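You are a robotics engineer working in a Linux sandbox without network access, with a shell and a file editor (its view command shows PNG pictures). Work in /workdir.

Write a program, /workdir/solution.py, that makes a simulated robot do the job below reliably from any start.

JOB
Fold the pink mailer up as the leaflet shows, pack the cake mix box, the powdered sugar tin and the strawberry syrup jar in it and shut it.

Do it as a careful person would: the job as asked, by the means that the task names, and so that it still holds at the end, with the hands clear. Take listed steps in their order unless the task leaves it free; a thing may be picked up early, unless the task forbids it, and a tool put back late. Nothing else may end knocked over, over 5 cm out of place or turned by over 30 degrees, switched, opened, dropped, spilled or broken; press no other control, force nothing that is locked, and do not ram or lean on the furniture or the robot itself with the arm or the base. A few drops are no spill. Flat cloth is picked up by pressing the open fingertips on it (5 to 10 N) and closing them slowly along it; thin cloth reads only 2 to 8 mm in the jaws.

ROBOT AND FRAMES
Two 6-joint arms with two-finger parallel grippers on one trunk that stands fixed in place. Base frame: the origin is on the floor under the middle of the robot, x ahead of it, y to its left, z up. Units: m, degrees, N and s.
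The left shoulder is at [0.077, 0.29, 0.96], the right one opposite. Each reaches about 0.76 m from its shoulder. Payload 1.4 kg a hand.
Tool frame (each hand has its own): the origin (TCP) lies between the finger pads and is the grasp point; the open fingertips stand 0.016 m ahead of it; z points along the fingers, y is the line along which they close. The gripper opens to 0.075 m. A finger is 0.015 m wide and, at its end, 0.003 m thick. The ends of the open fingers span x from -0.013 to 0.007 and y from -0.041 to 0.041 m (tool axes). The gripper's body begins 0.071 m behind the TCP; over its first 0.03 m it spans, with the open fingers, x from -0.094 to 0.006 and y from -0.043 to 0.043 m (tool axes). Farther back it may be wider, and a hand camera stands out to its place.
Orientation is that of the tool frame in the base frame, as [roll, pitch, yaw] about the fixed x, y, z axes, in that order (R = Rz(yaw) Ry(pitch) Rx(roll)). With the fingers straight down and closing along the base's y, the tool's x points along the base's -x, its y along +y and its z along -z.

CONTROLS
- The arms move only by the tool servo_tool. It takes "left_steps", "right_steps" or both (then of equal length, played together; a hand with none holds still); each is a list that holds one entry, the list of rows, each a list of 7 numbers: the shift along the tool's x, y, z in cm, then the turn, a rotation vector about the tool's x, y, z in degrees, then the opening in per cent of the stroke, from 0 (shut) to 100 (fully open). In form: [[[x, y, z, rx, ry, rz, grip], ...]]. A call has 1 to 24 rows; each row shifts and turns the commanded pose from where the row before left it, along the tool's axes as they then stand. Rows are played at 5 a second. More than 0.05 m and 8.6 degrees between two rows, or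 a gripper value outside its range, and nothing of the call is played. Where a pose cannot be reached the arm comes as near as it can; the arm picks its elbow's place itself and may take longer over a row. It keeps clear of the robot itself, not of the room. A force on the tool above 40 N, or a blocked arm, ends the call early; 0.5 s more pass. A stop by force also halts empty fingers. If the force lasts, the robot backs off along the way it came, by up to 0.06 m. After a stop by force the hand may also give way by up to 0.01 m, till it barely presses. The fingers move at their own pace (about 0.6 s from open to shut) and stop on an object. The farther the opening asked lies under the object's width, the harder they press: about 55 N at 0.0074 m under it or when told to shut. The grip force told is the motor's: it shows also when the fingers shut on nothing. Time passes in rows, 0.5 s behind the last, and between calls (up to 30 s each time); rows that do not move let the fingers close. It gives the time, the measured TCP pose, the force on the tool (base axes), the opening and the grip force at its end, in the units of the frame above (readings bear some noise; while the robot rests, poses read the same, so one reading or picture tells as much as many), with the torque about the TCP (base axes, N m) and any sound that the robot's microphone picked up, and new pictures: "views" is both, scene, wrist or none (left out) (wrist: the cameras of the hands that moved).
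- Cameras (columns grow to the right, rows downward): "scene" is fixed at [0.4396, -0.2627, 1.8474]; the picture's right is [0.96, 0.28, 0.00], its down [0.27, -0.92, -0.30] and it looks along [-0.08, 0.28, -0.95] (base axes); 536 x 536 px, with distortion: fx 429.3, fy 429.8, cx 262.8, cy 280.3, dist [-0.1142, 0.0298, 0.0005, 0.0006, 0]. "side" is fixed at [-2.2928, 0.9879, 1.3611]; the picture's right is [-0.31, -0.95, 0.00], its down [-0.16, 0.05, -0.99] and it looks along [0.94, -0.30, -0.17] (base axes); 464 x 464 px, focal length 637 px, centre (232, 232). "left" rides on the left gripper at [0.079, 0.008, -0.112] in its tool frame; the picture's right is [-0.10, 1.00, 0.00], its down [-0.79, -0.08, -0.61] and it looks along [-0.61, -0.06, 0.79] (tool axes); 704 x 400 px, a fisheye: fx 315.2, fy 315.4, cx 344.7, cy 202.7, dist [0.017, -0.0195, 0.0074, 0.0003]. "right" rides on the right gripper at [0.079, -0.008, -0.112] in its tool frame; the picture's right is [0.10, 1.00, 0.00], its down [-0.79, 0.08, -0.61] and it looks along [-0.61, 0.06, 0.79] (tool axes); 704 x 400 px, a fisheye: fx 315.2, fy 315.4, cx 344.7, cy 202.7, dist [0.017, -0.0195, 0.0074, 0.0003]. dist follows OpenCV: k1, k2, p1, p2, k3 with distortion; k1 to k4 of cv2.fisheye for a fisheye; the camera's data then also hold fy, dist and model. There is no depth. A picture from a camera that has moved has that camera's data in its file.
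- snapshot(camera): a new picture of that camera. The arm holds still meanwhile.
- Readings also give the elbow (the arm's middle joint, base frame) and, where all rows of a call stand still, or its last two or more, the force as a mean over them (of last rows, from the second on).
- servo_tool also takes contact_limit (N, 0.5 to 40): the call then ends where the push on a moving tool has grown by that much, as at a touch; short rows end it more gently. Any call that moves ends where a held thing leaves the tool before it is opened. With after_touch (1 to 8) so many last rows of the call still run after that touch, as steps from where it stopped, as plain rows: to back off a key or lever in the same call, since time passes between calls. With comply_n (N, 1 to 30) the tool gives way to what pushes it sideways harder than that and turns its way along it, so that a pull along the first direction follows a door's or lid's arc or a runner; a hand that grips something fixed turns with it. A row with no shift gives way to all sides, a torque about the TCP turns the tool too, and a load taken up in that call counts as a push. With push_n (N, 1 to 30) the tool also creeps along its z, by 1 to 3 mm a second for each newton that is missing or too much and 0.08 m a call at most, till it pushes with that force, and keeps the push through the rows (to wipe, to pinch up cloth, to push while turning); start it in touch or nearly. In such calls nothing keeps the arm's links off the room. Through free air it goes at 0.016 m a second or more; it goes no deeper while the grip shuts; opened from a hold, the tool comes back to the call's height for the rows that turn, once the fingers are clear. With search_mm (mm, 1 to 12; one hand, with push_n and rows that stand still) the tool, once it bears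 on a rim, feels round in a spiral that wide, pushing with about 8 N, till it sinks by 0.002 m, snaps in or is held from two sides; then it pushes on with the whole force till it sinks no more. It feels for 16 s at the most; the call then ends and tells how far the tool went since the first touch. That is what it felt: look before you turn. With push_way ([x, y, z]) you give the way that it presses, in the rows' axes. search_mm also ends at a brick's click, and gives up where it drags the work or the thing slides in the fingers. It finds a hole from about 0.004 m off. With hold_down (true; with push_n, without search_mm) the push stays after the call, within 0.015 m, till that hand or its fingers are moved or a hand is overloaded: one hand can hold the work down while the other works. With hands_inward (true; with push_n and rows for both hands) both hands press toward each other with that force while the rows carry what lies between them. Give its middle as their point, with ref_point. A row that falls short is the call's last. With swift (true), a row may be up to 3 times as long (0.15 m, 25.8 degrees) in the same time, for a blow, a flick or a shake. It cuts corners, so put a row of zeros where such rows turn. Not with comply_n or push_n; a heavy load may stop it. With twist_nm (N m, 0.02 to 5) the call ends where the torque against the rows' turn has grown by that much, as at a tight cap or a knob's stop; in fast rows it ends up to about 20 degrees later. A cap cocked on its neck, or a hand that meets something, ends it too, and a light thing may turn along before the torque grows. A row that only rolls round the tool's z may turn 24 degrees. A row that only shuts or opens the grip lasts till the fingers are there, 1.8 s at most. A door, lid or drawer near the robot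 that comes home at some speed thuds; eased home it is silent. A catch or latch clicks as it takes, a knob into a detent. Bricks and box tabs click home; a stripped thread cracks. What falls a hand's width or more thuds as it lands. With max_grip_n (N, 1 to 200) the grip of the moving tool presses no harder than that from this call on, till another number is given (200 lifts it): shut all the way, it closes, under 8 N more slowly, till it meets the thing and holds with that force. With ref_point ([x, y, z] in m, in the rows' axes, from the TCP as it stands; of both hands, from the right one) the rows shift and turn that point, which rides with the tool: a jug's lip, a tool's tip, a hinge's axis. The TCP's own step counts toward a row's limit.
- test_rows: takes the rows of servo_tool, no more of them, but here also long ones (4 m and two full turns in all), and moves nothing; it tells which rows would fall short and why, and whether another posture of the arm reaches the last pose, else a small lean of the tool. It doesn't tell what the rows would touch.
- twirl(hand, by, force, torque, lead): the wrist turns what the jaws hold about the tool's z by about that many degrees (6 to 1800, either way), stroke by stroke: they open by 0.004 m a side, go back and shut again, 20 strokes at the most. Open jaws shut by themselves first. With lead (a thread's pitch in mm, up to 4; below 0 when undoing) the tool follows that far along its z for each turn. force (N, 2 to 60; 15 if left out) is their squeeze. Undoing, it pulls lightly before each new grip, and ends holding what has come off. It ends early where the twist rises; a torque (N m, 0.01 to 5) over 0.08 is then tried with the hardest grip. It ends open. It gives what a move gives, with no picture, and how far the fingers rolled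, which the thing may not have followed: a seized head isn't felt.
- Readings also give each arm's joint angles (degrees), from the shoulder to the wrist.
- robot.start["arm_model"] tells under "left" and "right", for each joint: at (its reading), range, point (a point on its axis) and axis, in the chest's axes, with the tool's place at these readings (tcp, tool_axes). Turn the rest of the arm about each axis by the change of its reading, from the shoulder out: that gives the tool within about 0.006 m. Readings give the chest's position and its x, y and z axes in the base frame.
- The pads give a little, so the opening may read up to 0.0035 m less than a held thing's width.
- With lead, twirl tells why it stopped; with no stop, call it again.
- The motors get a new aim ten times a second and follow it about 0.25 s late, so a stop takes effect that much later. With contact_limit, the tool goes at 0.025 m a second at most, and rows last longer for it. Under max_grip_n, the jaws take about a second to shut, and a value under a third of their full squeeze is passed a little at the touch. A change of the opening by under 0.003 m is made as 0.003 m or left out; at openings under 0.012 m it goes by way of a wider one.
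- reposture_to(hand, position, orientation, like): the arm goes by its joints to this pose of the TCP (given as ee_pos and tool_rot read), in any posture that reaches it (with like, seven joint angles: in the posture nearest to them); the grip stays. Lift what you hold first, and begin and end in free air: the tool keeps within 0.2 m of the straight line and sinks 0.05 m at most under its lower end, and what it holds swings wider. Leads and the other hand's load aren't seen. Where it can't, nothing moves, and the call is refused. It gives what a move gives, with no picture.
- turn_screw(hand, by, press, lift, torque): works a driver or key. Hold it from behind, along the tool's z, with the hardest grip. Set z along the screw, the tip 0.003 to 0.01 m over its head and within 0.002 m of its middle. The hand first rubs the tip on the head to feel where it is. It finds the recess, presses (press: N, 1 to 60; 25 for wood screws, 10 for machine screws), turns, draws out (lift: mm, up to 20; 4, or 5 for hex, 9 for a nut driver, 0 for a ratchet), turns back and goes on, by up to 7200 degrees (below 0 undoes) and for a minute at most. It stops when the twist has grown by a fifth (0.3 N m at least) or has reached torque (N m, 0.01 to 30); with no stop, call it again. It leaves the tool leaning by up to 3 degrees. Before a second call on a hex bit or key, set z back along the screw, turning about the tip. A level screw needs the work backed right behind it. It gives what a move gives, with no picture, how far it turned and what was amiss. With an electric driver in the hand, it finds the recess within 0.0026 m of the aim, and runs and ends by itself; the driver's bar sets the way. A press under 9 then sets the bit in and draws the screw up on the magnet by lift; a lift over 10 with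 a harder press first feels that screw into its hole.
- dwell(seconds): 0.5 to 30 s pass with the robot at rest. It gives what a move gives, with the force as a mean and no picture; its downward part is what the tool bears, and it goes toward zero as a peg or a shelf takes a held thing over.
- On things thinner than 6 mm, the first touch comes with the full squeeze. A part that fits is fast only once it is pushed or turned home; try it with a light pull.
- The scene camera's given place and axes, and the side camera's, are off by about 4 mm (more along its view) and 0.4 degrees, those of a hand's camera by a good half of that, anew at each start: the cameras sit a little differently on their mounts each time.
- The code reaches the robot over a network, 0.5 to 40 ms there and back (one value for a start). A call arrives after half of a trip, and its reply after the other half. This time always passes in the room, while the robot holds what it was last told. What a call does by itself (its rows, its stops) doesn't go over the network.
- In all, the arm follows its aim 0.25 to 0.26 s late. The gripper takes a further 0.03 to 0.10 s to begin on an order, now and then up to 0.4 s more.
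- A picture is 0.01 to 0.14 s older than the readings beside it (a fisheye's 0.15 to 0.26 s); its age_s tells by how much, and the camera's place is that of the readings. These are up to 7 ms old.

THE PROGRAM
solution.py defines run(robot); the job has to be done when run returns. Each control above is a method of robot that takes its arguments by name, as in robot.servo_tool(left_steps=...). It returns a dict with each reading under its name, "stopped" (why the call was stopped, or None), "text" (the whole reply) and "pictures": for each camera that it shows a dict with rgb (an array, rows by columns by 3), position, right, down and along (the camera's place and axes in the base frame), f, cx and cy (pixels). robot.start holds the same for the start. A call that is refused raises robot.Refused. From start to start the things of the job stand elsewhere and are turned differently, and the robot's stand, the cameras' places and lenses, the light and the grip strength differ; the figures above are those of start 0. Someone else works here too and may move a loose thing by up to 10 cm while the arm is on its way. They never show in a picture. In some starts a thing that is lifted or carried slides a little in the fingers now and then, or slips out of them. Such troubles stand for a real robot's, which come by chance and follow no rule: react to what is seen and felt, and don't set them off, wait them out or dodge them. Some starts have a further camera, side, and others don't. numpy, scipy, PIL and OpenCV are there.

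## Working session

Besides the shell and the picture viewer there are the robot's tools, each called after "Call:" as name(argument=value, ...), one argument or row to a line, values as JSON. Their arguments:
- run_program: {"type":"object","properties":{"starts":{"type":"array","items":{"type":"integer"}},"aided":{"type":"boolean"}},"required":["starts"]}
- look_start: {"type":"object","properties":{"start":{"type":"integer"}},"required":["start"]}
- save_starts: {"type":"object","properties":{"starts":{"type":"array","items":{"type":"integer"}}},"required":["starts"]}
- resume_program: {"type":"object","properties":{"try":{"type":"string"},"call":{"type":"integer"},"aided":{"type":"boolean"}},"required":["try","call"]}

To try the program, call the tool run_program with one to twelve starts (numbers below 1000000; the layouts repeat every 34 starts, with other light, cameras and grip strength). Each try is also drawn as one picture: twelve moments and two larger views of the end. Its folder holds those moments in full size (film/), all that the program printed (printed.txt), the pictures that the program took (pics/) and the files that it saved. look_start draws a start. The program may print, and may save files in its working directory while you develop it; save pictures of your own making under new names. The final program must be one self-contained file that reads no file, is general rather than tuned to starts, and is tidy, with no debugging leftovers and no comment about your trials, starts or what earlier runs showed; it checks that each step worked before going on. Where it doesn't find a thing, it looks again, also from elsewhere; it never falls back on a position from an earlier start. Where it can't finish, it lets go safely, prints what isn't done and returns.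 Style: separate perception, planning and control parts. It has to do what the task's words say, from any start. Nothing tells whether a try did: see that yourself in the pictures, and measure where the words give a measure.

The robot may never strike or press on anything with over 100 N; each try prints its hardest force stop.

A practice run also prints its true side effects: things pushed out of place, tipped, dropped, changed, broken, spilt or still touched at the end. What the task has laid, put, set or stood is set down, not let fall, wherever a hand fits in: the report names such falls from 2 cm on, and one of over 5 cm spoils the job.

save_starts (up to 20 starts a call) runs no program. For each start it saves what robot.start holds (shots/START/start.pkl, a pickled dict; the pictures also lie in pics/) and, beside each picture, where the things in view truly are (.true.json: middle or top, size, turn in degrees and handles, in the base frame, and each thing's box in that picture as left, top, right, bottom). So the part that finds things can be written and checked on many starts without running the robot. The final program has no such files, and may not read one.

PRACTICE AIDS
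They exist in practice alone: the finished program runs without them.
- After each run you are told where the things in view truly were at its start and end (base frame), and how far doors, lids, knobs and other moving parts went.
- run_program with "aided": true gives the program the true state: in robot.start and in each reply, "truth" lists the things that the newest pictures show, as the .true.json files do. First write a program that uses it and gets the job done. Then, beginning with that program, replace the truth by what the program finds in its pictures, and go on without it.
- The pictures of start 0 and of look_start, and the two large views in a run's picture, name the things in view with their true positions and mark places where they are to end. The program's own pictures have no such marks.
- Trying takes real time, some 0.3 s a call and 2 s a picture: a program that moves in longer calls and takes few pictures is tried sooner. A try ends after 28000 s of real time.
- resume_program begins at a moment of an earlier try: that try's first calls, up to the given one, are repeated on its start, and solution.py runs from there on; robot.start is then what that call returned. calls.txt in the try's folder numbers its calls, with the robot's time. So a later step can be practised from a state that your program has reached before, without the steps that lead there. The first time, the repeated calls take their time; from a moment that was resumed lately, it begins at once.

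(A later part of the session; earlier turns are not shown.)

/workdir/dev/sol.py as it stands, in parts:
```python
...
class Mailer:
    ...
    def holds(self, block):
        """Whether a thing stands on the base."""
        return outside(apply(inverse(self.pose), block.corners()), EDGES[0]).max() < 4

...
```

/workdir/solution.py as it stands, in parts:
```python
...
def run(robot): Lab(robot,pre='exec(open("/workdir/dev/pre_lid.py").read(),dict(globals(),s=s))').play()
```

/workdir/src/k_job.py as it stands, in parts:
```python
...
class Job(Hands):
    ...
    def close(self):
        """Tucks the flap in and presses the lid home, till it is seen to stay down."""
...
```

```bash
cd /workdir
cat src/j_moves.py
```

```text
# ---------------------------------------------------------------------------------------------
# Control: the moves
# ---------------------------------------------------------------------------------------------

PIN_TRIES = ((9, 0), (9, 1), (9, 2.5), (8, 2.5), (8, 4))        # the squeeze, and the pull that is added, in N


class Hands:
    """Makes the planned moves, each after a look from right above its place."""

    def __init__(self, rig):
        self.rig, self.arms, self.move = rig, rig.arms, rig.move
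        self.planner = Planner(rig.arms)
        self.eyes = Eyes(rig, self.planner)

    @property
    def mailer(self):
        return self.planner.mailer

    def go(self, goals, **options):
        """Takes the hands to their goals through free air. If a route is barred or there is none,
        another one is sought, for which an idle hand may be parked."""
        idle = {hand: PARKED[hand] for hand in HANDS if hand != self.planner.keeper and not self.arms[hand].busy()}
        for attempt in range(5):
            route = self.planner.route({**idle, **goals} if attempt % 2 else goals, attempt)
            try:
                if route:
                    self.move(route, step=40, hold=2, **options)
                    break
            except (Barred, Short):
                for hand in route:
                    self.rig.realign(hand)
        else:
            raise Barred('no free route for the arms')
        for hand in route:
            self.rig.realign(hand)

    def reach(self, paths):
        """Goes to the first waypoints, with an idle hand out of the way of them all."""
        goals = {hand: ways[0] for hand, ways in paths.items()}
        for hand, ways in paths.items():
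            other = self.arms[OTHER[hand]]
            if other.hand not in (*paths, self.planner.keeper) and arms_gap(self.planner.rate(hand, ways)[1], [Stance(other, other.goal)]) < 3:
                goals[other.hand] = PARKED[other.hand]
        self.go(goals)

    def watch(self, target, **wish):
        """Pictures of the place at `target`, taken with the hands that are free."""
        paths = viewing_plan(self.planner, target, **wish).ways(self.mailer)
        return self.look(paths) if paths else []

    def glance(self, target, swing, pitch, far):
        """A picture of the place at `target`, taken with the hand that is best placed."""
        paths = self.planner.best([o for hand in HANDS for o in viewing_options(hand, target, swing, pitch, 0, far)]).ways(self.mailer)
        return self.look(paths) if paths else []

    def look(self, paths):
        """Pictures from the paths' first waypoints, or from as near to them as the hands get."""
        try:
            self.reach(paths)
        except Stopped:
            self.rig.wait()
        return [self.eyes.view(hand) for hand in paths]

    def survey(self, *loose):
        """Looks at the mailer, from other sides if need be. The `loose` creases may stand at any angle."""
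        for swing, pitch, far, reach in ((0, 8, 340, 130), (25, 20, 400, 130), (-25, 0, 400, 180), (0, 15, 470, 260)):
            views = self.watch(apply(self.mailer.pose, (0, 15, 25)), swing=swing, pitch=pitch, far=far)
            if views and self.eyes.follow(views, loose, reach):
                return views
        raise Trouble('the mailer is not to be seen')

    def approach(self, planning, *args):
        """Plans a move, goes to where it begins and looks from there. Gives each hand's waypoints as they then are due."""
        for attempt in range(4):
            plan = planning(self.planner, *args)
            if not plan.options:
                raise Trouble('the hands do not reach there')
            planned = plan.ways(self.mailer)
            self.note('%s%s %.2f' % (planning.__name__[:-5], ''.join(h[0].upper() for h in planned), plan.value), *[w[1] for w in planned.values()])  # dev
            self.reach(planned)
            seen = self.eyes.follow([self.eyes.view(hand) for hand in planned], reach=90)
            due = plan.ways(self.mailer)
            if not seen and attempt == 0:
                self.survey()
            elif all(max(np.divide(apart(a.pose, b.pose), (15, 8))) < 1 for hand in due for a, b in zip(planned[hand], due[hand])):
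                return due
        raise Trouble('the mailer does not stay in its place')

    def let_go(self, hand):
        """Takes the force off, opens the jaws a little and draws them back till they are clear."""
        arm = self.arms[hand]
        if self.planner.keeper == hand:
            self.planner.keeper = None
        self.rig.relax(hand)
        self.rig.grip(hand, min(OPEN, max(arm.width + 12, 28)))
        here = arm.goal
        ends = [here.moved(here.pose, z=-back).moved(np.eye(4), z=up) for back, up in ((40, 0), (60, 0), (80, 0), (25, 45), (60, 30), (0, 70))]
        end = max(ends, key=lambda w: self.planner.rate(hand, [replace(w, room=20)])[0])
        self.move({hand: [here.moved(here.pose, z=-20), end]}, step=20)

    def withdraw(self, hands=None):
        """Frees the hands that are near things; without `hands`, all but one that keeps hold of the mailer."""
        for hand in hands or [h for h in HANDS if h != self.planner.keeper]:
            arm = self.arms[hand]
            if arm.holding or Stance(arm, Way(arm.pose(), arm.width)).clearance(self.mailer, self.planner.blocks, (), 20) < 1:
                try:
                    self.let_go(hand)
                except Stopped:
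                    pass
        self.eyes.pushed(8, 3, 2)

    def slide(self, paths, press, pull):
        """Presses shut fingertips on a flat thing and takes it along. The arms are soft, so they have to
        `pull` as hard as friction asks; a single hand pulls on, a little harder each time, till it is there."""
        level = np.eye(4)
        self.move({hand: [ways[1].moved(level, z=8)] for hand, ways in paths.items()})
        self.rig.settle(list(paths), 4, 2)
        self.move({hand: [ways[1].moved(level), ways[1].pressing(level, (0, 0, -press))] for hand, ways in paths.items()}, step=10)
        pulled = {}
        for hand, ways in paths.items():
            along = apply(ways[-2].pose, tip()) - apply(ways[1].pose, tip())
            pulled[hand] = [w.pressing(level, pull * along / max(np.linalg.norm(along), 15) - (0, 0, press)) for w in ways[2:-1]]
        self.move(pulled, step=10, hold=1)
        for hand in paths if len(paths) == 1 else ():
            self.catch_up(hand, 0.7 * press)
        self.note('slid', level, *paths, truth=1)  # dev
        ends = {hand: ways[-2].moved(level, *-self.arms[hand].miss()[:2]) for hand, ways in paths.items()}
        self.move({hand: [w.pressing(level, (0, 0, -press)), w, w.moved(level, z=45)] for hand, w in ends.items()}, step=15)

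    def catch_up(self, hand, most):
        """Adds to a hand's sideways force, up to `most` N, till it has reached its goal."""
        arm = self.arms[hand]
        for _ in range(8):
            lag = arm.miss() * (1, 1, 0)
            force = arm.goal.force + lag / max(np.linalg.norm(lag) / 2.5, 13)
            if np.linalg.norm(lag) < 9 or np.linalg.norm(force[:2]) > most or abs(arm.miss()[2]) > 15:
                return
            self.move({hand: [replace(arm.goal, force=force)]}, hold=1)

    def drag(self, target):
        """Slides the mailer with both hands. It slips a little under them, so they aim beyond the target."""
        self.slide(self.approach(drag_plan, blend(self.mailer.pose, target, 1.12)), DRAG_PRESS, 0.5 * DRAG_PRESS)
        self.eyes.pushed(10, 4, 0.5, target)

    def hover(self, plan, block):
        """Goes to where a one-handed move on a thing begins, and looks whether it still stands there,
        which shut jaws may hide. Gives the hand and its waypoints."""
        if not plan.options:
            raise Trouble(f'the hands do not reach the {block.name}')
        (hand, planned), = plan.ways(self.mailer).items()
        self.note('%s %s %.2f' % (plan.options[0].make.__name__[:-5] + hand[0].upper(), block.name, plan.value), planned[1], planned[-1])  # dev
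        self.reach({hand: planned})
        if self.eyes.find(block, [self.eyes.view(hand)], 20, 8, 7 * (block.name != 'board')) <= SURE and planned[0].width:
            raise Trouble(f'the {block.name} is no longer in its place')
        due = plan.ways(self.mailer)[hand]
        room, room_before = (min(self.arms[hand].joints(w.pose)[1] for w in ways) for ways in (due, planned))
        if room < min(room_before, 3) - 3:
            raise Trouble(f'the {block.name} is farther off than it seemed')
        return hand, due

    def shove(self, by):
        """Shifts the board, with all that stands on it."""
        hand, ways = self.hover(shove_plan(self.planner, by), self.planner.block('board'))
        self.slide({hand: ways}, BOARD_PRESS, 0.17 * BOARD_PRESS)
        for block in riders(self.planner):
            block.pose = shift(*by) @ block.pose

    def nudge(self, good, plan):
        """Turns the cake box with a push."""
        hand, (over, start, end) = self.hover(plan, good)
        self.move({hand: [start.moved(good.pose, z=20)]}, hold=1)
        self.rig.settle([hand], 3)
        self.move({hand: [start, end]}, step=8, hold=1)
        self.move({hand: [blend_ways(end, start, 0.3).moved(good.pose), over]}, step=20)

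    def carry(self, target):
        """Slides the mailer by a wall."""
        hand = self.planner.keeper
        if not hand:
            (hand, ways), = self.approach(carry_plan, target).items()
            self.move({hand: [ways[1]]}, hold=1)
            self.rig.settle([hand], 2)
            if self.rig.grip(hand, 0) < 1.2:
                raise Trouble('the jaws missed the wall')
        arm, M = self.arms[hand], self.mailer.pose
        grasp = inverse(M) @ arm.pose()
        self.move({hand: [Way(blend(M, target, t) @ shift(z=2) @ grasp) for t in np.linspace(0, 1, 5)] + [Way(target @ grasp)]}, step=12, hold=1)
        self.eyes.pushed(5, 3, 0.5, arm.pose() @ inverse(grasp))
        if not self.planner.keeper:
            self.let_go(hand)

    def pinch_lift(self, name):
        """Takes a flat panel from crease to edge and tips it up, so that its edge stays off the table.
        The hand bears toward the crease, so that the outer tip slides and the inner one does not."""
        (hand, ways), = self.approach(pinch_lift_plan, name).items()
        press, bias, squeeze = {'back ear': (16, 4, 10), 'inner': (20, 5, 12), 'front': (24, 6, 13)}[kind(name)]
        arm, down, E, top = self.arms[hand], ways[1], self.mailer.crease(name), ways[-1].angles[name]
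        inner, length = np.sign(down.at[1]), PANELS[name].length
        for again in (True, False):
            self.move({hand: [down.moved(E, z=9)]})
            self.rig.settle([hand])
            self.move({hand: [down, down.pressing(E, (0, 0, -0.6 * press), tip(8 * inner)),
                              down.pressing(E, (0, bias, -press), tip(inner * down.width / 3))]}, step=6)
            held = self.rig.grip(hand, 0, squeeze)
            self.note('shut', E, hand)  # dev
            if not again or not length - 22 < held < length - 9:
                break
            self.rig.grip(hand, held + 4)
            self.move({hand: [arm.goal.moved(E, z=9)]})
            down = down.moved(E, y=length - 4 - held)
        pivot = E @ shift(*apply(inverse(E) @ arm.pose(), tip(inner * held / 2))[:2], CARD)

        def rolled(angle, force):
            pose = pivot @ frame(rx(-angle)) @ inverse(pivot) @ down.pose
            return Way(pose).pressing(E, (0, bias * (force / press) ** 3, -force), tip(inner * (held / 2 + 8)))

        reached = 0
        for angles in ((5, 16), (27,), ((top + 27) / 2, top)):
            if arm.width > length - 14:
                self.move({hand: [rolled(a, np.interp(a, [20, 60], [press, 0.6 * press])) for a in angles]}, step=14, hold=2 * (top in angles))
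                reached = angles[-1]
        self.note('top %d' % reached, E, hand)  # dev
        self.move({hand: [rolled(0.45 * reached, 0.5 * press), rolled(0.4 * reached, 0)]}, step=20)
        width = min(OPEN, max(held + 8, 20))
        self.rig.grip(hand, width)
        self.move({hand: [replace(rolled(0.3 * reached, 0), width=width).moved(E, z=60)]}, step=20)
        self.eyes.expect({name: max(0.45 * (reached - 12), 0)}, 8)

    def scoop(self, name, crush=0):
        """Folds a lifted panel well past upright while the other hand holds the blank down."""
        (hand, ways), (other, holding) = self.approach(scoop_plan, name).items()
        E, hold, press, last = self.mailer.crease(name), holding[2], -holding[1].force[2], ways[-1].angles[name]
        self.move({hand: [ways[1].moved(E, z=8)], other: [hold.moved(E, z=9)]})
        self.rig.settle([hand], 2)
        self.rig.settle([other], 4, 2)
        self.note('above', E, hand, other)  # dev
        self.move({hand: [ways[1]], other: [hold, holding[1]]}, step=8)
        self.move({hand: [ways[1].moved(E, y=7), ways[2]]}, step=8)
        self.move({hand: ways[3:], other: [replace(hold, force=np.r_[-0.6 * w.force[:2], -press]) for w in ways[3:]]}, step=12, hold=4)
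        self.note('fold', E, hand, other, truth=1)  # dev
        back = [replace(w.moved(E), width=48) for w in ways[:1:-1] if w.angles[name] > 86]
        back = {hand: back + [back[-1].moved(E, y=-6, z=55)]}
        if np.linalg.norm(self.arms[hand].miss()) > 28:
            raise Trouble('a hand is caught on something')
        if crush:
            self.move({hand: [ways[-1].pressing(E, (0, 1.5, -9))]})
            self.move({other: [hold, holding[0]]}, step=20)
            self.overfold(hand, crush)
            self.move(back, step=20)
        else:
            self.move({**back, other: [hold.pressing(E, (0, 0, -8))]}, step=25)
            self.move({other: [hold, holding[0]]}, step=20)
        self.eyes.expect({name: 87 if crush else 0.59 * (last - 12)}, 6)

    def overfold(self, hand, force):
        """The other hand joins the one that has folded the front wall, and each presses it down with this force."""
        E, pressed, other = self.mailer.crease('front'), self.arms[hand].goal, OTHER[hand]
        self.eyes.expect({'front': 138}, 6)
        plan = overfold_plan(self.planner.supposing(keeper=hand), -np.sign(apply(inverse(E), pressed.pose[:3, 3])[0]))
        if not plan.options:
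            raise Trouble('the second hand does not reach the front wall')
        over, touch, down = plan.ways(self.mailer)[other]
        self.go({other: over})
        self.move({other: [touch.moved(E, z=8)]})
        self.rig.settle([other], 2)
        for part in (0.5, 1):
            push = part * force * np.array([0, 0.2, -1])
            self.move({other: [blend_ways(touch, down, part * force / 28).pressing(E, push)],
                       hand: [pressed.moved(E, y=0.2 * part * force, z=-0.4 * part * force).pressing(E, push)]}, step=8, hold=int(4 * part))
        self.note('crush %d' % force, E, hand, other, truth=1)  # dev
< truncated lines 272-273 >
...({other: PARKED[other]})
        self.eyes.expect({('front ear', side): -20 for side in SIDES}, 10)

    def front_ear(self, side):
        """Sweeps a front ear round while the other hand holds the front wall."""
        (hand, ways), (other, holding) = self.approach(front_ear_plan, side).items()
        M, name = self.mailer.pose, ('front ear', side)
        self.move({hand: [ways[1]], other: [holding[1]]})
        self.rig.settle([other], 2)
        if self.rig.grip(other, 0, 30) < 1.2:
            raise Trouble('the jaws missed the front wall')
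        self.move({other: [replace(holding[1], width=0).pressing(M, (0, 0, -6))]})
        self.move({hand: ways[2:-1]}, step=15, hold=4)
        self.note('sweep', M, hand, other, truth=1)  # dev
        self.move({hand: [w.moved(M) for w in ways[-3:-7:-1]] + [ways[-6].moved(M, z=55)]}, step=25)
        self.move({other: [replace(holding[1], width=0)]})
        self.rig.grip(other, 50)
        self.move({other: [holding[0]]}, step=20)
        self.eyes.expect({name: 0.59 * (ways[-2].angles[name] - 12)}, 6)

    def crank(self):
        """Raises the back wall by its ear, and keeps hold of it."""
        (hand, ways), = self.approach(crank_plan, crank_advance(self.planner)).items()
        M, arm = self.mailer.pose, self.arms[hand]
        self.move({hand: [ways[1]]})
        self.rig.settle([hand], 2)
        if self.rig.grip(hand, 0, hold=1) < 1.2:
            raise Trouble('the jaws missed the back ear')
        self.note('gripped', M, hand)  # dev
        rise, press = ([replace(w, width=0) for w in part] for part in (ways[2:-5], ways[-5:]))
        self.move({hand: rise}, step=14)
        self.note('cranked', M, hand, truth=1)  # dev
        self.eyes.pushed(15, 5, 3, rise[-1].carry @ M)
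        self.eyes.expect({'back': 25}, 12)
        drift = shift(*(apply(arm.pose(), tip()) - apply(arm.goal.pose, tip()))[:2])
        press = [replace(w, pose=drift @ w.pose) for w in press]
        last = self.pin(hand, press)
        self.note('stop', M, hand, truth=1)  # dev
        self.rig.grip(hand, 0, hold=2)
        self.note('held', M, hand, truth=1)  # dev
        self.planner.keeper = hand
        self.eyes.pushed(10, 4, 1, drift @ last.carry @ M)
        self.eyes.expect(last.angles, 5)

    def pin(self, hand, ways):
        """Takes a back ear down the waypoints while it pivots in a light grip; gives the one that is reached.
        An ear that lags cocks the jaws. The hand then goes back a little, and pulls harder till the ear runs again."""
        arm, M, k = self.arms[hand], self.mailer.pose, 0
        for squeeze, more in PIN_TRIES:
            self.move({hand: [ways[k].pressing(M, (0, -1, -6))]})
            self.rig.grip(hand, 0, squeeze, hold=2)
            self.note('eased', M, hand, truth=1)  # dev
            for k in range(k + 1, len(ways)):
                self.move({hand: [replace(ways[k], force=ways[k].force - M[:3, :3] @ (0, more, more / 3))]}, step=5, hold=2)
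                self.note('pin', M, hand, truth=1)  # dev
                if arm.miss()[2] < -5:
                    break
                more *= arm.miss()[2] < 4
            else:
                self.move({hand: ways[-1:]}, hold=3)
                return ways[-1]
            k = max(k - 2, 0)
        self.move({hand: [ways[k].pressing(M, (0, -1, -6))]}, step=5)
        return ways[k]

    def tilt_back(self, angle):
        """Turns the hand that holds a back ear till the back wall stands at this angle."""
        hand, M = self.planner.keeper, self.mailer.pose
        pose = M @ about(rx(angle - self.mailer.angle('back')), (0, 66.5, CARD / 2)) @ inverse(M) @ self.arms[hand].pose()
        self.move({hand: [Way(pose).pressing(M, (0, 0, -8), apply(inverse(pose) @ M, (apply(inverse(M), pose[:3, 3])[0], 25, 0)))]}, step=6)
        self.eyes.pushed(3, 1)
        self.eyes.expect({'back': angle}, 4)

    def back_ear(self, side, last):
        """Bends a back ear that stands out too far inward again."""
        (hand, ways), = self.approach(back_ear_plan, side, last).items()
        M = self.mailer.pose
        self.move({hand: ways[1:]}, step=12, hold=2)
        self.note('bent', M, hand, truth=1)  # dev
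        self.move({hand: [w.moved(M) for w in ways[:2:-1]] + [ways[3].moved(M, y=-30, z=50)]}, step=20)
        self.eyes.expect({('back ear', side): 86}, 6)

    def roll(self, side):
        """Rolls a side over its ears while the other hand holds the mailer down."""
        (hand, ways), = self.approach(roll_plan, side).items()
        M, holder = self.mailer.pose, self.planner.keeper
        self.move({hand: [ways[1]]})
        self.rig.settle([hand], 2)
        hold = self.arms[holder].goal
        hold = replace(hold, at=apply(inverse(hold.pose) @ M, (-side * 85, 20, 0)))

        def holding(w):
            return {holder: [replace(hold, force=np.r_[-0.5 * w.force[:2], -14])]}

        self.move({hand: ways[2:5], **holding(ways[4])}, step=8, max_grip_n=200)
        self.eyes.expect({('outer', side): 60, ('inner', side): 60}, 25)
        self.rig.steer(hand, ways[5:-2], holding, step=8)
        lowered = ways[-3].moved(M, z=ways[-2].pose[2, 3] - ways[-3].pose[2, 3])
        self.move({hand: [lowered, ways[-2]], holder: [hold.pressing(M, (0, 0, -8))]}, step=4, hold=3)
        self.note('closed', M, hand, holder, truth=1)  # dev
        self.seat(hand, side)

    def reseat(self, side):
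        """Goes astride a side that is rolled but not locked, and seats it."""
        (hand, ways), = self.approach(seat_plan, side).items()
        self.move({hand: [ways[1]]}, step=10, hold=1, contact_limit=12)
        self.seat(hand, side)

    def seat(self, hand, side):
        """Feels where a rolled side stands, pushes its tabs out over their slots, and presses on its rim till both click."""
        arm, clicks = self.arms[hand], self.rig.clicks
        if abs(arm.miss()[2]) > 12 or not 6 < self.rig.grip(hand, 0, 35) < 16:
            raise Trouble('the side is not between the jaws')
        off = apply(inverse(self.mailer.pose) @ arm.pose(), tip())[0] - side * 104.5
        self.eyes.pushed(5, 2, 1, self.mailer.pose @ shift(off))
        self.eyes.expect({('outer', side): 90, ('rim', side): 70, ('inner', side): 108}, 4)
        self.rig.grip(hand, 15)
        for cant, force in ((9, 27), (11.5, 29), (13.5, 30), (7, 32), (15.5, 31), (4, 33)):
            rest, *ways = [astride(self.mailer, side, height, 15, n, part * cant)
                           for height, n, part in ((17, 0, 0), (15, 5, 0.7), (14, 10, 1), (14, 20, 1), (15, force, 0.8))]
            self.move({hand: [rest]}, step=5)
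            try:
                self.move({hand: ways}, step=5, hold=1)
            except Barred:
                pass
            self.note('pressed', self.mailer.pose, hand, truth=2)  # dev
            self.move({hand: [ways[0], rest]})
            if self.rig.clicks - clicks >= 2:
                break
        self.move({hand: [astride(self.mailer, side, 25, 30)]})

    def take_over(self, side):
        """A hand takes hold of a rolled side, and the other one lets go."""
        hand, holder = HANDS[side > 0], self.planner.keeper
        if apart(self.arms[hand].pose(), astride(self.mailer, side, 25, 13).pose)[0] > 15:
            self.move({hand: self.approach(seat_plan, side)[hand][1:]}, step=10)
        self.move({hand: [astride(self.mailer, side, 25, 13)]})
        if self.rig.grip(hand, 0) < 5:
            raise Trouble('the jaws missed the side')
        if holder:
            self.let_go(holder)
        self.planner.keeper = hand

    def grasp(self, hand, good, take):
        """Lowers open jaws round a good, once they stand well over it, and shuts them. Gives the width that they reach."""
        level = np.eye(4)
        for height, within in ((32, 2.5), (12, 3), (0, 2)):
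            self.move({hand: [take.moved(level, z=height)]}, step=8, hold=1)
            if self.arms[hand].miss()[2] < -11 and height < 30:
                raise Trouble(f'a finger came down on the {good.name}')
            self.rig.settle([hand], within)
        held = self.rig.grip(hand, 0, 14)
        self.note('taken', good.pose, hand)  # dev
        if abs(held - good.size[0]) > 8:
            raise Trouble(f'the jaws missed the {good.name}')
        return held

    def transfer(self, good, plan):
        """Carries a good as planned."""
        hand, (_, take, *planned) = self.hover(plan, good)
        arm, level, held = self.arms[hand], np.eye(4), self.grasp(hand, good, take)
        slip, grasp = inverse(take.pose) @ arm.pose(), inverse(take.pose) @ good.pose

        def due():
            return [replace(w, pose=w.pose @ slip, width=held) for w in plan.ways(self.mailer)[hand][2:]]

        self.planner.blocks.remove(good)
        try:
            arm.weight = WEIGHT[good.name]
            self.move({hand: [replace(take.moved(level, z=45), width=held)]}, carrying=True)
            arm.load = apply(inverse(take.pose), good.corners())
            self.go({hand: due()[0]}, carrying=True)
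            if plan.options[0].make is pack_ways:
                self.eyes.follow([self.eyes.view(hand)], reach=90)
            above, lower, put = due()
            self.move({hand: [above, lower]}, hold=1, carrying=True)
            self.rig.settle([hand], 2)
            self.move({hand: [put.moved(level, z=5)]}, step=8, hold=1, carrying=True)
            self.rig.settle([hand], 2)
            self.move({hand: [put.moved(level, z=-1)]}, step=3, hold=1, carrying=True)
            self.note('put', self.mailer.pose, hand)  # dev
        finally:
            good.pose = self.resting(arm.pose() @ inverse(slip) @ grasp)
            self.planner.blocks.append(good)
        self.rig.grip(hand, planned[-1].width)
        self.move({hand: [replace(w, width=arm.goal.width) for w in (lower, above)]})

    def adjust(self, good):
        """Takes a good that stands in the box, and slides it to its place."""
        (hand, (_, lower, take, end, *away)), = self.approach(adjust_plan, good).items()
        self.move({hand: [lower]})
        held, start = self.grasp(hand, good, take), self.arms[hand].pose()
        self.move({hand: [replace(w, width=held).moved(np.eye(4), z=2) for w in (take, end)]}, step=5, hold=1)
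        self.rig.settle([hand], 2)
        self.move({hand: [replace(end, width=held)]}, hold=1)
        good.pose = self.resting(self.arms[hand].pose() @ inverse(start) @ good.pose)
        self.rig.grip(hand, end.width)
        self.move({hand: away})

    def resting(self, pose):
        """The pose of a good once it stands on what is under it."""
        board, place = self.planner.block('board'), pose[:3, 3]
        height = (board.size[2] if outside(apply(inverse(board.pose), place), board.edges) < 0 else
                  CARD if outside(apply(inverse(self.mailer.pose), place), EDGES[0]) < 0 else 0)
        return poses_of([place_of(pose)], TABLE + height)[0]

    def wing(self, side):
        """Folds a wing flat onto the lid, so that it springs back no farther than upright."""
        (hand, ways), (other, holding) = self.approach(wing_plan, side).items()
        M = self.mailer.pose
        self.move({hand: [ways[1]], other: [holding[1]]}, hold=1)
        self.rig.settle([other], 2)
        self.rig.grip(other, 0, 30)
        hold = self.arms[other].goal
        self.move({hand: ways[2:-1], other: [replace(hold, force=np.r_[-0.5 * w.force[:2], -10]) for w in ways[2:-1]]}, step=12, hold=3)
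        self.note('sweep', M, hand, other, truth=1)  # dev
        self.move({hand: [w.moved(M) for w in ways[-3:-6:-1]] + ways[-1:]}, step=20)
        self.move({other: [hold]})
        self.rig.grip(other, holding[0].width)
        self.move({other: [holding[0]]}, step=20)
        self.eyes.expect({('wing', side): 90}, 6)
        self.eyes.expect({'lid': self.mailer.angle('lid')}, 4)

    def twist(self, plan):
        """Turns the flap level, and hands it over to the hand that will shut the lid. Gives that hand and its waypoints."""
        (other, turning), = self.approach(lambda _: Plan(plan.value, plan.options[:1])).items()
        hand, ways, M = OTHER[other], plan.options[1].ways(self.mailer), self.mailer.pose
        self.move({other: [turning[1]]}, hold=1)
        self.rig.settle([other], 2)
        if self.rig.grip(other, 0) < 1.2:
            raise Trouble('the jaws missed the flap')
        self.note('gripped', M, other, truth=1)  # dev
        self.move({other: turning[2:-2]}, step=15, hold=2)
        self.note('twist', M, other, truth=1)  # dev
        self.eyes.expect(turning[-3].angles, 5)
        self.go({hand: ways[0]})
        self.note('come', M, hand, other, truth=1)  # dev
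        self.move({hand: [ways[1]]}, hold=1, max_grip_n=200)
        self.rig.settle([hand], 2)
        self.note('over', M, hand, other, truth=1)  # dev
        self.move({hand: [ways[2]], other: [turning[-3].moved(M)]}, step=6, hold=1)
        self.note('both', M, hand, other, truth=1)  # dev
        self.rig.grip(other, turning[-2].width)
        self.note('open', M, hand, other, truth=1)  # dev
        self.move({other: turning[-1:]}, step=20)
        self.note('alone', M, hand, other, truth=1)  # dev
        self.go({other: PARKED[other]})
        self.note('parked', M, hand, truth=1)  # dev
        return hand, ways

    def shut(self):
        """Bends the flap, swings the lid down and tucks the flap in behind the front wall."""
        plan = lid_plan(self.planner)
        if len(plan.options) == 2:
            hand, ways = self.twist(plan)
        else:
            (hand, ways), = self.approach(lambda _: plan).items()
            self.move({hand: ways[1:3]}, step=8, hold=1, max_grip_n=200)
        M = self.mailer.pose
        for part in [ways[3:5], ways[5:7], ways[7:9]] + [[w] for w in ways[9:-2] + [ways[-3].pressing(M, (0, 0, -15))]]:
            self.move({hand: part}, step=8, hold=1)
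            self.note('tuck', M, hand, truth=1)  # dev
            if self.arms[hand].miss()[2] < -18:
                raise Trouble('the lid does not go down')
        self.move({hand: [ways[-3].moved(M), *ways[-2:]]})
        self.eyes.expect({'lid': 90, 'flap': 90}, 3)

    def press_home(self):
        """Holds the lid down while its crease yields, and lets it come up slowly: only friction keeps it shut."""
        (hand, (over, near, down, pressed)), = self.approach(home_plan).items()
        M = self.mailer.pose
        self.move({hand: [near]}, step=10)
        self.rig.settle([hand], 3)
        for _ in range(2):
            self.move({hand: [down, pressed]}, step=6, hold=30)
            self.note('home', M, hand, truth=1)  # dev
            if self.arms[hand].miss()[2] < -12:
                raise Trouble('the lid does not go down')
            self.move({hand: [down]}, hold=2)
            self.move({hand: [near]}, step=0.6)
            self.note('off', M, hand, truth=1)  # dev
        self.move({hand: [over]})
```

```bash
cd /workdir; cat src/e_eyes.py; cat dev/pre_head.py; cat dev/pre_lid.py; cat tools/exp
```

```text
# ---------------------------------------------------------------------------------------------
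# Perception: looking
# ---------------------------------------------------------------------------------------------

SURE = 0.42     # the quality from which a thing counts as found


class Eyes:
    """Takes pictures with the hands' cameras, and keeps what the arms and the planner know up to date."""

    def __init__(self, rig, planner):
        self.rig, self.planner, self.tracker = rig, planner, Tracker()
        self.greys = {hand: [] for hand in HANDS}
        self.publish()

    def view(self, hand, picture=None):
        arms, greys = self.rig.arms, self.greys[hand]
        view = View(picture or self.rig.picture(hand), arms[hand], arms[OTHER[hand]], np.median(greys, axis=0) if len(greys) > 4 else None)
        greys += [view.grey] * (len(greys) <= 4)
        return view

    def publish(self):
        for hand, arm in self.rig.arms.items():
            arm.recalibrate(self.tracker.state[Tracker.ERRORS[hand]])
        self.planner.mailer = self.tracker.mailer()
        for block in self.planner.blocks:
            if block.packed is not None:
                block.pose = self.planner.mailer.pose @ block.packed

    def expect(self, angles, doubt):
        for name, angle in angles.items():
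            self.tracker.bent(name, angle, doubt)
        self.publish()

    def pushed(self, shift_by, turn_by, bend_by=0.0, pose=None):
        self.tracker.shaken(shift_by, turn_by, bend_by, pose)
        self.publish()

    def follow(self, views, loose=(), reach=130):
        """Corrects what is known of the mailer; tells whether the views show it within `reach` of where it was."""
        self.tracker.shaken(0.3, 0.1, 0.1)
        seen = self.tracker.correct(views, loose, reach)
        self.publish()
        return seen

    def decide(self, views, cases):
        """Follows the mailer on each of several assumptions about its creases, and keeps what the views bear out best."""
        results = []
        for angles in cases:
            tracker = deepcopy(self.tracker)
            for name, angle in angles.items():
                tracker.bent(name, angle, 8)
            tracker.correct(views)
            found, due = tracker.support(views)
            results.append((found - 0.55 * due, tracker))
        self.tracker = max(results, key=lambda r: r[0])[1]
        self.publish()

    def misfit(self, views, angles):
        """The share of the mailer's rim that the views do not bear out, if its creases stand at just these angles."""
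        tracker = deepcopy(self.tracker)
        for name, angle in angles.items():
            tracker.bent(name, angle, 0.3)
        tracker.locked = set(NAMES)
        tracker.correct(views)
        found, due = tracker.support(views)
        return 1 - found / (due + 1)

    def discover(self, views):
        """Seeks the flat blank anywhere in front of the robot."""
        self.tracker = Tracker()
        seen = self.tracker.correct(views, (), 350, 180)
        self.publish()
        return seen

    def find(self, block, views, reach, spin, rise=0):
        """Seeks a thing round where it was; if the views show it, it is noted there. Gives the quality,
        with an allowance for a thing in the box, whose walls shade and hide a part of it."""
        found, quality = max((find_block(block, view, reach, spin, self.tracker.random, rise) for view in views), key=lambda f: f[1], default=(block, 0))
        quality *= 1.7 if block.name in PLACES and self.planner.mailer.holds(found) else 1
        if quality > SURE:
            block.pose = found.pose
        return quality

    def take_stock(self, views):
        """Seeks the leaflet and the board, and the goods on that."""
        mailer = self.planner.mailer
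        leaflet, board = LEAFLET.at(mailer.pose @ shift(y=450)), BOARD.at(BOARD.pose)
        qualities = {leaflet: self.find(leaflet, [view.without(mailer) for view in views], 320, 55), board: self.find(board, views, 400, 90)}
        self.planner.blocks = [block for block, quality in qualities.items() if quality > SURE]
        if qualities[board] > SURE:
            self.find_goods(GOODS, views)

    def find_goods(self, goods, views):
        """Seeks goods on the board; gives those that the views do not show."""
        board, missing = self.planner.block('board'), []
        for good in goods:
            sought = good.at(board.pose @ shift(z=board.size[2]))
            if self.find(sought, views, 135, 180) <= SURE:
                missing.append(good)
            elif good.name in [block.name for block in self.planner.blocks]:
                self.planner.block(good.name).pose = sought.pose
            else:
                self.planner.blocks.append(sought)
        return missing

    def mark_table(self):
        """Notes the part of the table that things are seen to stand on."""
        feet = [apply(self.planner.mailer.pose, RIM_POINT)] + [block.corners() for block in self.planner.blocks]
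        self.planner.table = ConvexHull(np.vstack(feet)[:, :2]).equations
r=s.robot
def tell(tag):
    r.snapshot(camera='scene'); l=r.last
    print(tag,'%.1f'%l['t'],'lid %.1f flap %.1f'%(r.m.angle('lid'),r.m.angle('flap')),'back %.1f front %.1f'%(r.m.angle('back'),r.m.angle('front')),vec(apply(inverse(r.m.pose)@s.arms['left'].pose(),tip())),l['left_force'])
tell('start')
l=r.last
hand=min(HANDS,key=lambda h:np.linalg.norm(read_pose(l,h)[:3,3]-r.m.pose[:3,3]))
r.snapshot(camera=hand)
for dz in ():
    R=read_pose(r.last,hand)[:3,:3]; d=R.T@np.array([0,0,dz/10.])
    rep=r.servo_tool(**{hand+'_steps':[[[*map(float,d),0,0,0,r.last[hand+'_gripper_width']/0.075*100]]]})
    tell('up%d'%dz)
s.rig.reply=r.dwell(seconds=.5)
for h in HANDS:
    s.arms[h]=Arm(h,s.rig.reply); s.arms[h].astray=True
tr=s.eyes.tracker; tr.state[:3]=place_of(r.m.pose); tr.cov[:3,:3]=np.diag([3,3,1])**2
for n in NAMES[1:]: tr.bent(n,90,1)
tr.lock([n for n in NAMES[1:] if kind(n) not in('lid','flap','wing','back')])
tr.bent('lid',r.m.angle('lid'),1); tr.bent('flap',r.m.angle('flap'),1)
s.eyes.publish()
for h in HANDS: s.rig.realign(h)
r=s.robot
def tell(tag):
    r.snapshot(camera='scene'); l=r.last
    print(tag,'%.1f'%l['t'],'lid %.1f flap %.1f'%(r.m.angle('lid'),r.m.angle('flap')),'back %.1f front %.1f'%(r.m.angle('back'),r.m.angle('front')),vec(apply(inverse(r.m.pose)@s.arms['left'].pose(),tip())),l['left_force'])
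tell('start')
l=r.last
hand=min(HANDS,key=lambda h:np.linalg.norm(read_pose(l,h)[:3,3]-r.m.pose[:3,3]))
r.snapshot(camera=hand)
for dz in ():
    R=read_pose(r.last,hand)[:3,:3]; d=R.T@np.array([0,0,dz/10.])
    rep=r.servo_tool(**{hand+'_steps':[[[*map(float,d),0,0,0,r.last[hand+'_gripper_width']/0.075*100]]]})
    tell('up%d'%dz)
s.rig.reply=r.dwell(seconds=.5)
for h in HANDS:
    s.arms[h]=Arm(h,s.rig.reply); s.arms[h].astray=True
tr=s.eyes.tracker; tr.state[:3]=place_of(r.m.pose); tr.cov[:3,:3]=np.diag([3,3,1])**2
for n in NAMES[1:]: tr.bent(n,90,1)
tr.lock([n for n in NAMES[1:] if kind(n) not in('lid','flap','wing','back')])
tr.bent('lid',r.m.angle('lid'),1); tr.bent('flap',r.m.angle('flap'),1)
s.eyes.publish()
for h in HANDS: s.rig.realign(h)
s.eyes.follow(s.watch(apply(s.mailer.pose,(0,0,70))))
def check(tag):
    tr=s.eyes.tracker
    s.eyes.expect({'lid':91,'flap':88},.3)
    for keep in HANDS:
        plan=profile_plan(s.planner.supposing(keeper=keep)); print(plan.value,[(o.hand,o.args[1:]) for o in plan.options])
        if not plan.options: continue
        v=s.look(plan.ways(s.mailer))
        print(tag,v[0].tag,vec(apply(inverse(s.mailer.pose),s.eyes.tracker.camera(v[0])[:3,3])),[(a,int(p.sum()),len(p)) for a in (87,85,83,81,78) for p in [s.eyes.tracker.proud(v[0],a)]])
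    tell(tag)
check('ajar')
s.k=16; s.attempt(s.press_home)
check('shut')
raise SystemExit
#!/bin/bash
# exp "ARGS of Lab" : writes a dev solution.py
cat > /workdir/solution.py <<F
import os; os.environ['OMP_NUM_THREADS']=os.environ['OPENBLAS_NUM_THREADS']='1'
import sys; sys.path.insert(0,'/workdir/dev')
from lab import *
def run(robot): Lab(robot,$1).play()
F
```

```bash
cd /workdir; grep -n "def shove_plan" -A42 src/f1_steps.py; grep -n "def clearing_shift" -A40 src/g_stands.py; grep -n "def profile_plan" -B3 -A25 src/f1_steps.py; grep -n "def home_ways" -A25 src/f1_steps.py
```

```text
464:def shove_plan(planner, by):
465-    """Shifts the board by a vector. The nearer the fingers are to the line along which its middle goes, the less it turns."""
466-    board = planner.block('board')
467-    x, y, _ = unit(by) @ board.pose[:3, :3]
468-    places = sorted(product((-110, -80, -45, 0, 45, 80, 110), (-62, 0, 62)), key=lambda p: abs(p[0] * y - p[1] * x) - 0.2 * (p[0] * x + p[1] * y))
469-    places = [p for p in places if outside(apply(board.pose, (*p, 0)) + by, planner.table) < 15]
470-    return planner.best([o for hand in HANDS for o in hold_options(board.pose, hand, places, shove_ways, board, by, tilts=(22, 40, 52), step=0.025)])
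471-
472-
473-def wing_ways(mailer, side, swing, start, end, last=174, radius=47):
474-    """Shut fingertips sweep a wing forward and round onto the lid. They push low down, so that the lid gives little."""
475-    name, M, first = ('wing', side), mailer.pose, mailer.angle(('wing', side))
476-    ways = []
477-    for a in np.r_[first - 6, np.linspace(first + 15, last, 9)]:
478-        angles = {name: a, 'lid': mailer.angle('lid') + 7 * cos(a) * (a > first)}
479-        point = apply(inverse(M) @ mailer.bent(angles).frames()[name], (side * (97 + radius), 200, 0))
480-        lean = side * np.interp(a, [0, 70, 170], [start[0], 30, end[0]]), -np.interp(a, [15, 140], [start[1], end[1]])
481-        w = way(M, point, -90 - side * swing * np.clip(a / 140, 0, 1), lean, angles=angles, touch=(name, 'lid'))
482-        ways.append(touching(w, mailer, name, CREASE_MOMENT['wing'] / radius * (a > first)))
483-    return [ways[0].moved(M, x=side * 45, y=12, z=25), ways[0].moved(M, y=12)] + ways + [ways[6].moved(M, x=side * 30, y=-25, z=30)]
484-
485-
486-def wing_plan(planner, side):
487-    workers = [Option(0.002 * abs(swing) + 0.005 * start[1], HANDS[side > 0], wing_ways, side, swing, start, end)
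488-               for swing, start, end in product((0, 30, -30), ((25, 0), (35, 0), (35, 10), (42, 20)), ((25, 50), (10, 50)))]
489-    states = [{('wing', side): a} for a in (0, 90, 160)]
490-    return planner.best_pair(workers, clamp_options(planner.mailer.angle('front'), [-side * x for x in (30, 55, 75)], states, 52, 24))
491-
492-
493-def twist_ways(mailer, along, skew, last):
494-    """Jaws that take the flap by its edge and turn it forward, while the lid stays where it is."""
495-    def holding(lid, flap, width=CARD):
496-        angles = {'lid': lid, 'flap': flap}
497-        F = mailer.bent(angles).frames()['flap'] @ frame(rx(-90), (along, 336, CARD / 2))
498-        return way(F, (0, 0, -22), 90 - 90 * np.sign(skew), (skew, 0), width, angles=angles, touch=('flap',), room=8)
499-
500-    start, free = holding(mailer.angle('lid'), mailer.angle('flap'), 44), holding(5, last, 30)
501-    turned = [holding(3, a).pressing(mailer.pose, (0, 1, -4)) for a in np.linspace(mailer.angle('flap') + 12, last, 6)]
502-    return [start.moved(start.pose, z=-40), start] + turned + [free, free.moved(free.pose, z=-55)]
503-
504-
505-def over_lid(mailer, along, skew, lid, flap, lean, slack):
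506-    """Jaws across the crease between lid and flap: one tip on the flap, the other `slack` off the lid."""
125:def clearing_shift(planner, target):
126-    """How to shift the board out of the way of the mailer's target pose; None if it need not be, or cannot."""
127-    board, place = planner.block('board'), [place_of(target)]
128-    if margins(planner, place, [board])[0] < 7:
129-        return next((by for by in board_shifts(planner) if margins(planner, place, [board.at(shift(*by) @ board.pose)])[0] > 20 and
130-                     shove_plan(planner.supposing(floor=0.2), by).options), None)
131-    return None
132-
133-
134-def nearing_shift(planner, good, value):
135-    """How to shift the board so that taking a good on it is worth more than `value` (None if there is no such way), and that worth."""
136-    def distance(by):
137-        return min(np.linalg.norm(good.pose[:3, 3] + by - MOUNT[hand]) for hand in HANDS)
138-
139-    chosen = None
140-    shifts = sorted(board_shifts(planner), key=distance) if good in riders(planner) else []
141-    for far in (45, 60, 80, 105):
142-        for by in [by for by in shifts if abs(np.linalg.norm(by) - far) < 1][:2]:
143-            found = take_value(planner, {b.name: shift(*by) for b in riders(planner)}, good) - far / 1000
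144-            if found > value and shove_plan(planner.supposing(floor=0), by).options:
145-                chosen, value = by, found
146-    return chosen, value
147-
148-
149-def packing_move(planner, good, enough):
150-    """What to do next to get a good into the box: 'carry' or 'turn' it by a plan, or 'shift' the board by a vector.
151-    It goes straight into the box if that is worth `enough`."""
152-    direct = pack_plan(planner, good)
153-    if direct.value > enough:
154-        return 'carry', direct
155-    fetch = fetch_plan(planner, good)
156-    if fetch.value > 0.45:
157-        return 'carry', fetch
158-    plan = max(direct, fetch, key=lambda p: p.value)
159-    by, value = nearing_shift(planner, good, max(plan.value, 0) + 0.1)
160-    turn_plan = Plan(0) if good.round or value > 0.45 else nudge_plan(planner, good)
161-    if turn_plan.options:
162-        return 'turn', turn_plan
163-    return ('carry', plan) if by is None else ('shift', by)
164-
165-
572-    return planner.best([o for hand in HANDS for o in hold_options(planner.mailer.pose, hand, [(0, -38), (30, -38), (-30, -38)], home_ways)])
573-
574-
575:def profile_plan(planner):
576-    """A low view along the box, in which a lid that is not quite down stands out."""
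577-    target, yaw = apply(planner.mailer.pose, (0, -30, BOX_HEIGHT)), heading(planner.mailer.pose)
578-    return planner.best([Option(0.006 * skew + 0.025 * (45 - pitch) + 0.002 * abs(far - 340), hand, viewing_ways, target, yaw + 90 - side * (90 - skew), pitch, 0, far)
579-                         for (hand, side), skew, pitch, far in product(zip(HANDS, SIDES), (0, 15, 30, 45), (45, 38, 31), (340, 300, 380))])
580-
581-
582-def drag_ways(mailer, place, camera, lean, target):
583-    """Shut fingertips press on the base and go along with it to the target pose."""
584-    over, down = hold_ways(mailer, place, camera, lean, DRAG_PRESS, [])
585-    motions = [blend(mailer.pose, target, t) @ inverse(mailer.pose) for t in np.linspace(0, 1, 4)]
586-    ways = [replace(down, pose=m @ down.pose, carry=m) for m in motions]
587-    return [over] + ways + [ways[-1].moved(target, z=45)]
588-
589-
590-def drag_plan(planner, target):
591-    places = [(140, 0), (130, -30), (140, 35), (90, -40), (75, 30), (80, 110), (70, 200)]
592-    left, right = (hold_options(planner.mailer.pose, hand, [(side * x, y) for x, y in places], drag_ways, target) for hand, side in zip(HANDS, (-1, 1)))
593-    first = []
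594-    for _ in range(4):
595-        first += planner.best([o for o in right if o not in first]).options
596-    return planner.best_pair(first, left)
597-
598-
599-def side_ways(mailer, side):
600-    down = astride(mailer, side, 30, 30)
564:def home_ways(mailer, place, camera, lean):
565-    """Shut fingertips come down on the lid, whose flap is in behind the front wall, and press it home."""
566-    top = mailer.pose @ shift(z=BOX_HEIGHT)
567-    down = replace(press_way(top, place, camera, lean, ('lid', 'flap', ('wing', 1), ('wing', -1))), angles={'lid': 90, 'flap': 90})
568-    return [down.moved(top, z=70), down.moved(top, z=10), down, down.pressing(top, (0, 0, -LID_PRESS))]
569-
570-
571-def home_plan(planner):
572-    return planner.best([o for hand in HANDS for o in hold_options(planner.mailer.pose, hand, [(0, -38), (30, -38), (-30, -38)], home_ways)])
573-
574-
575-def profile_plan(planner):
576-    """A low view along the box, in which a lid that is not quite down stands out."""
577-    target, yaw = apply(planner.mailer.pose, (0, -30, BOX_HEIGHT)), heading(planner.mailer.pose)
578-    return planner.best([Option(0.006 * skew + 0.025 * (45 - pitch) + 0.002 * abs(far - 340), hand, viewing_ways, target, yaw + 90 - side * (90 - skew), pitch, 0, far)
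579-                         for (hand, side), skew, pitch, far in product(zip(HANDS, SIDES), (0, 15, 30, 45), (45, 38, 31), (340, 300, 380))])
580-
581-
582-def drag_ways(mailer, place, camera, lean, target):
583-    """Shut fingertips press on the base and go along with it to the target pose."""
584-    over, down = hold_ways(mailer, place, camera, lean, DRAG_PRESS, [])
585-    motions = [blend(mailer.pose, target, t) @ inverse(mailer.pose) for t in np.linspace(0, 1, 4)]
586-    ways = [replace(down, pose=m @ down.pose, carry=m) for m in motions]
587-    return [over] + ways + [ways[-1].moved(target, z=45)]
588-
589-
```

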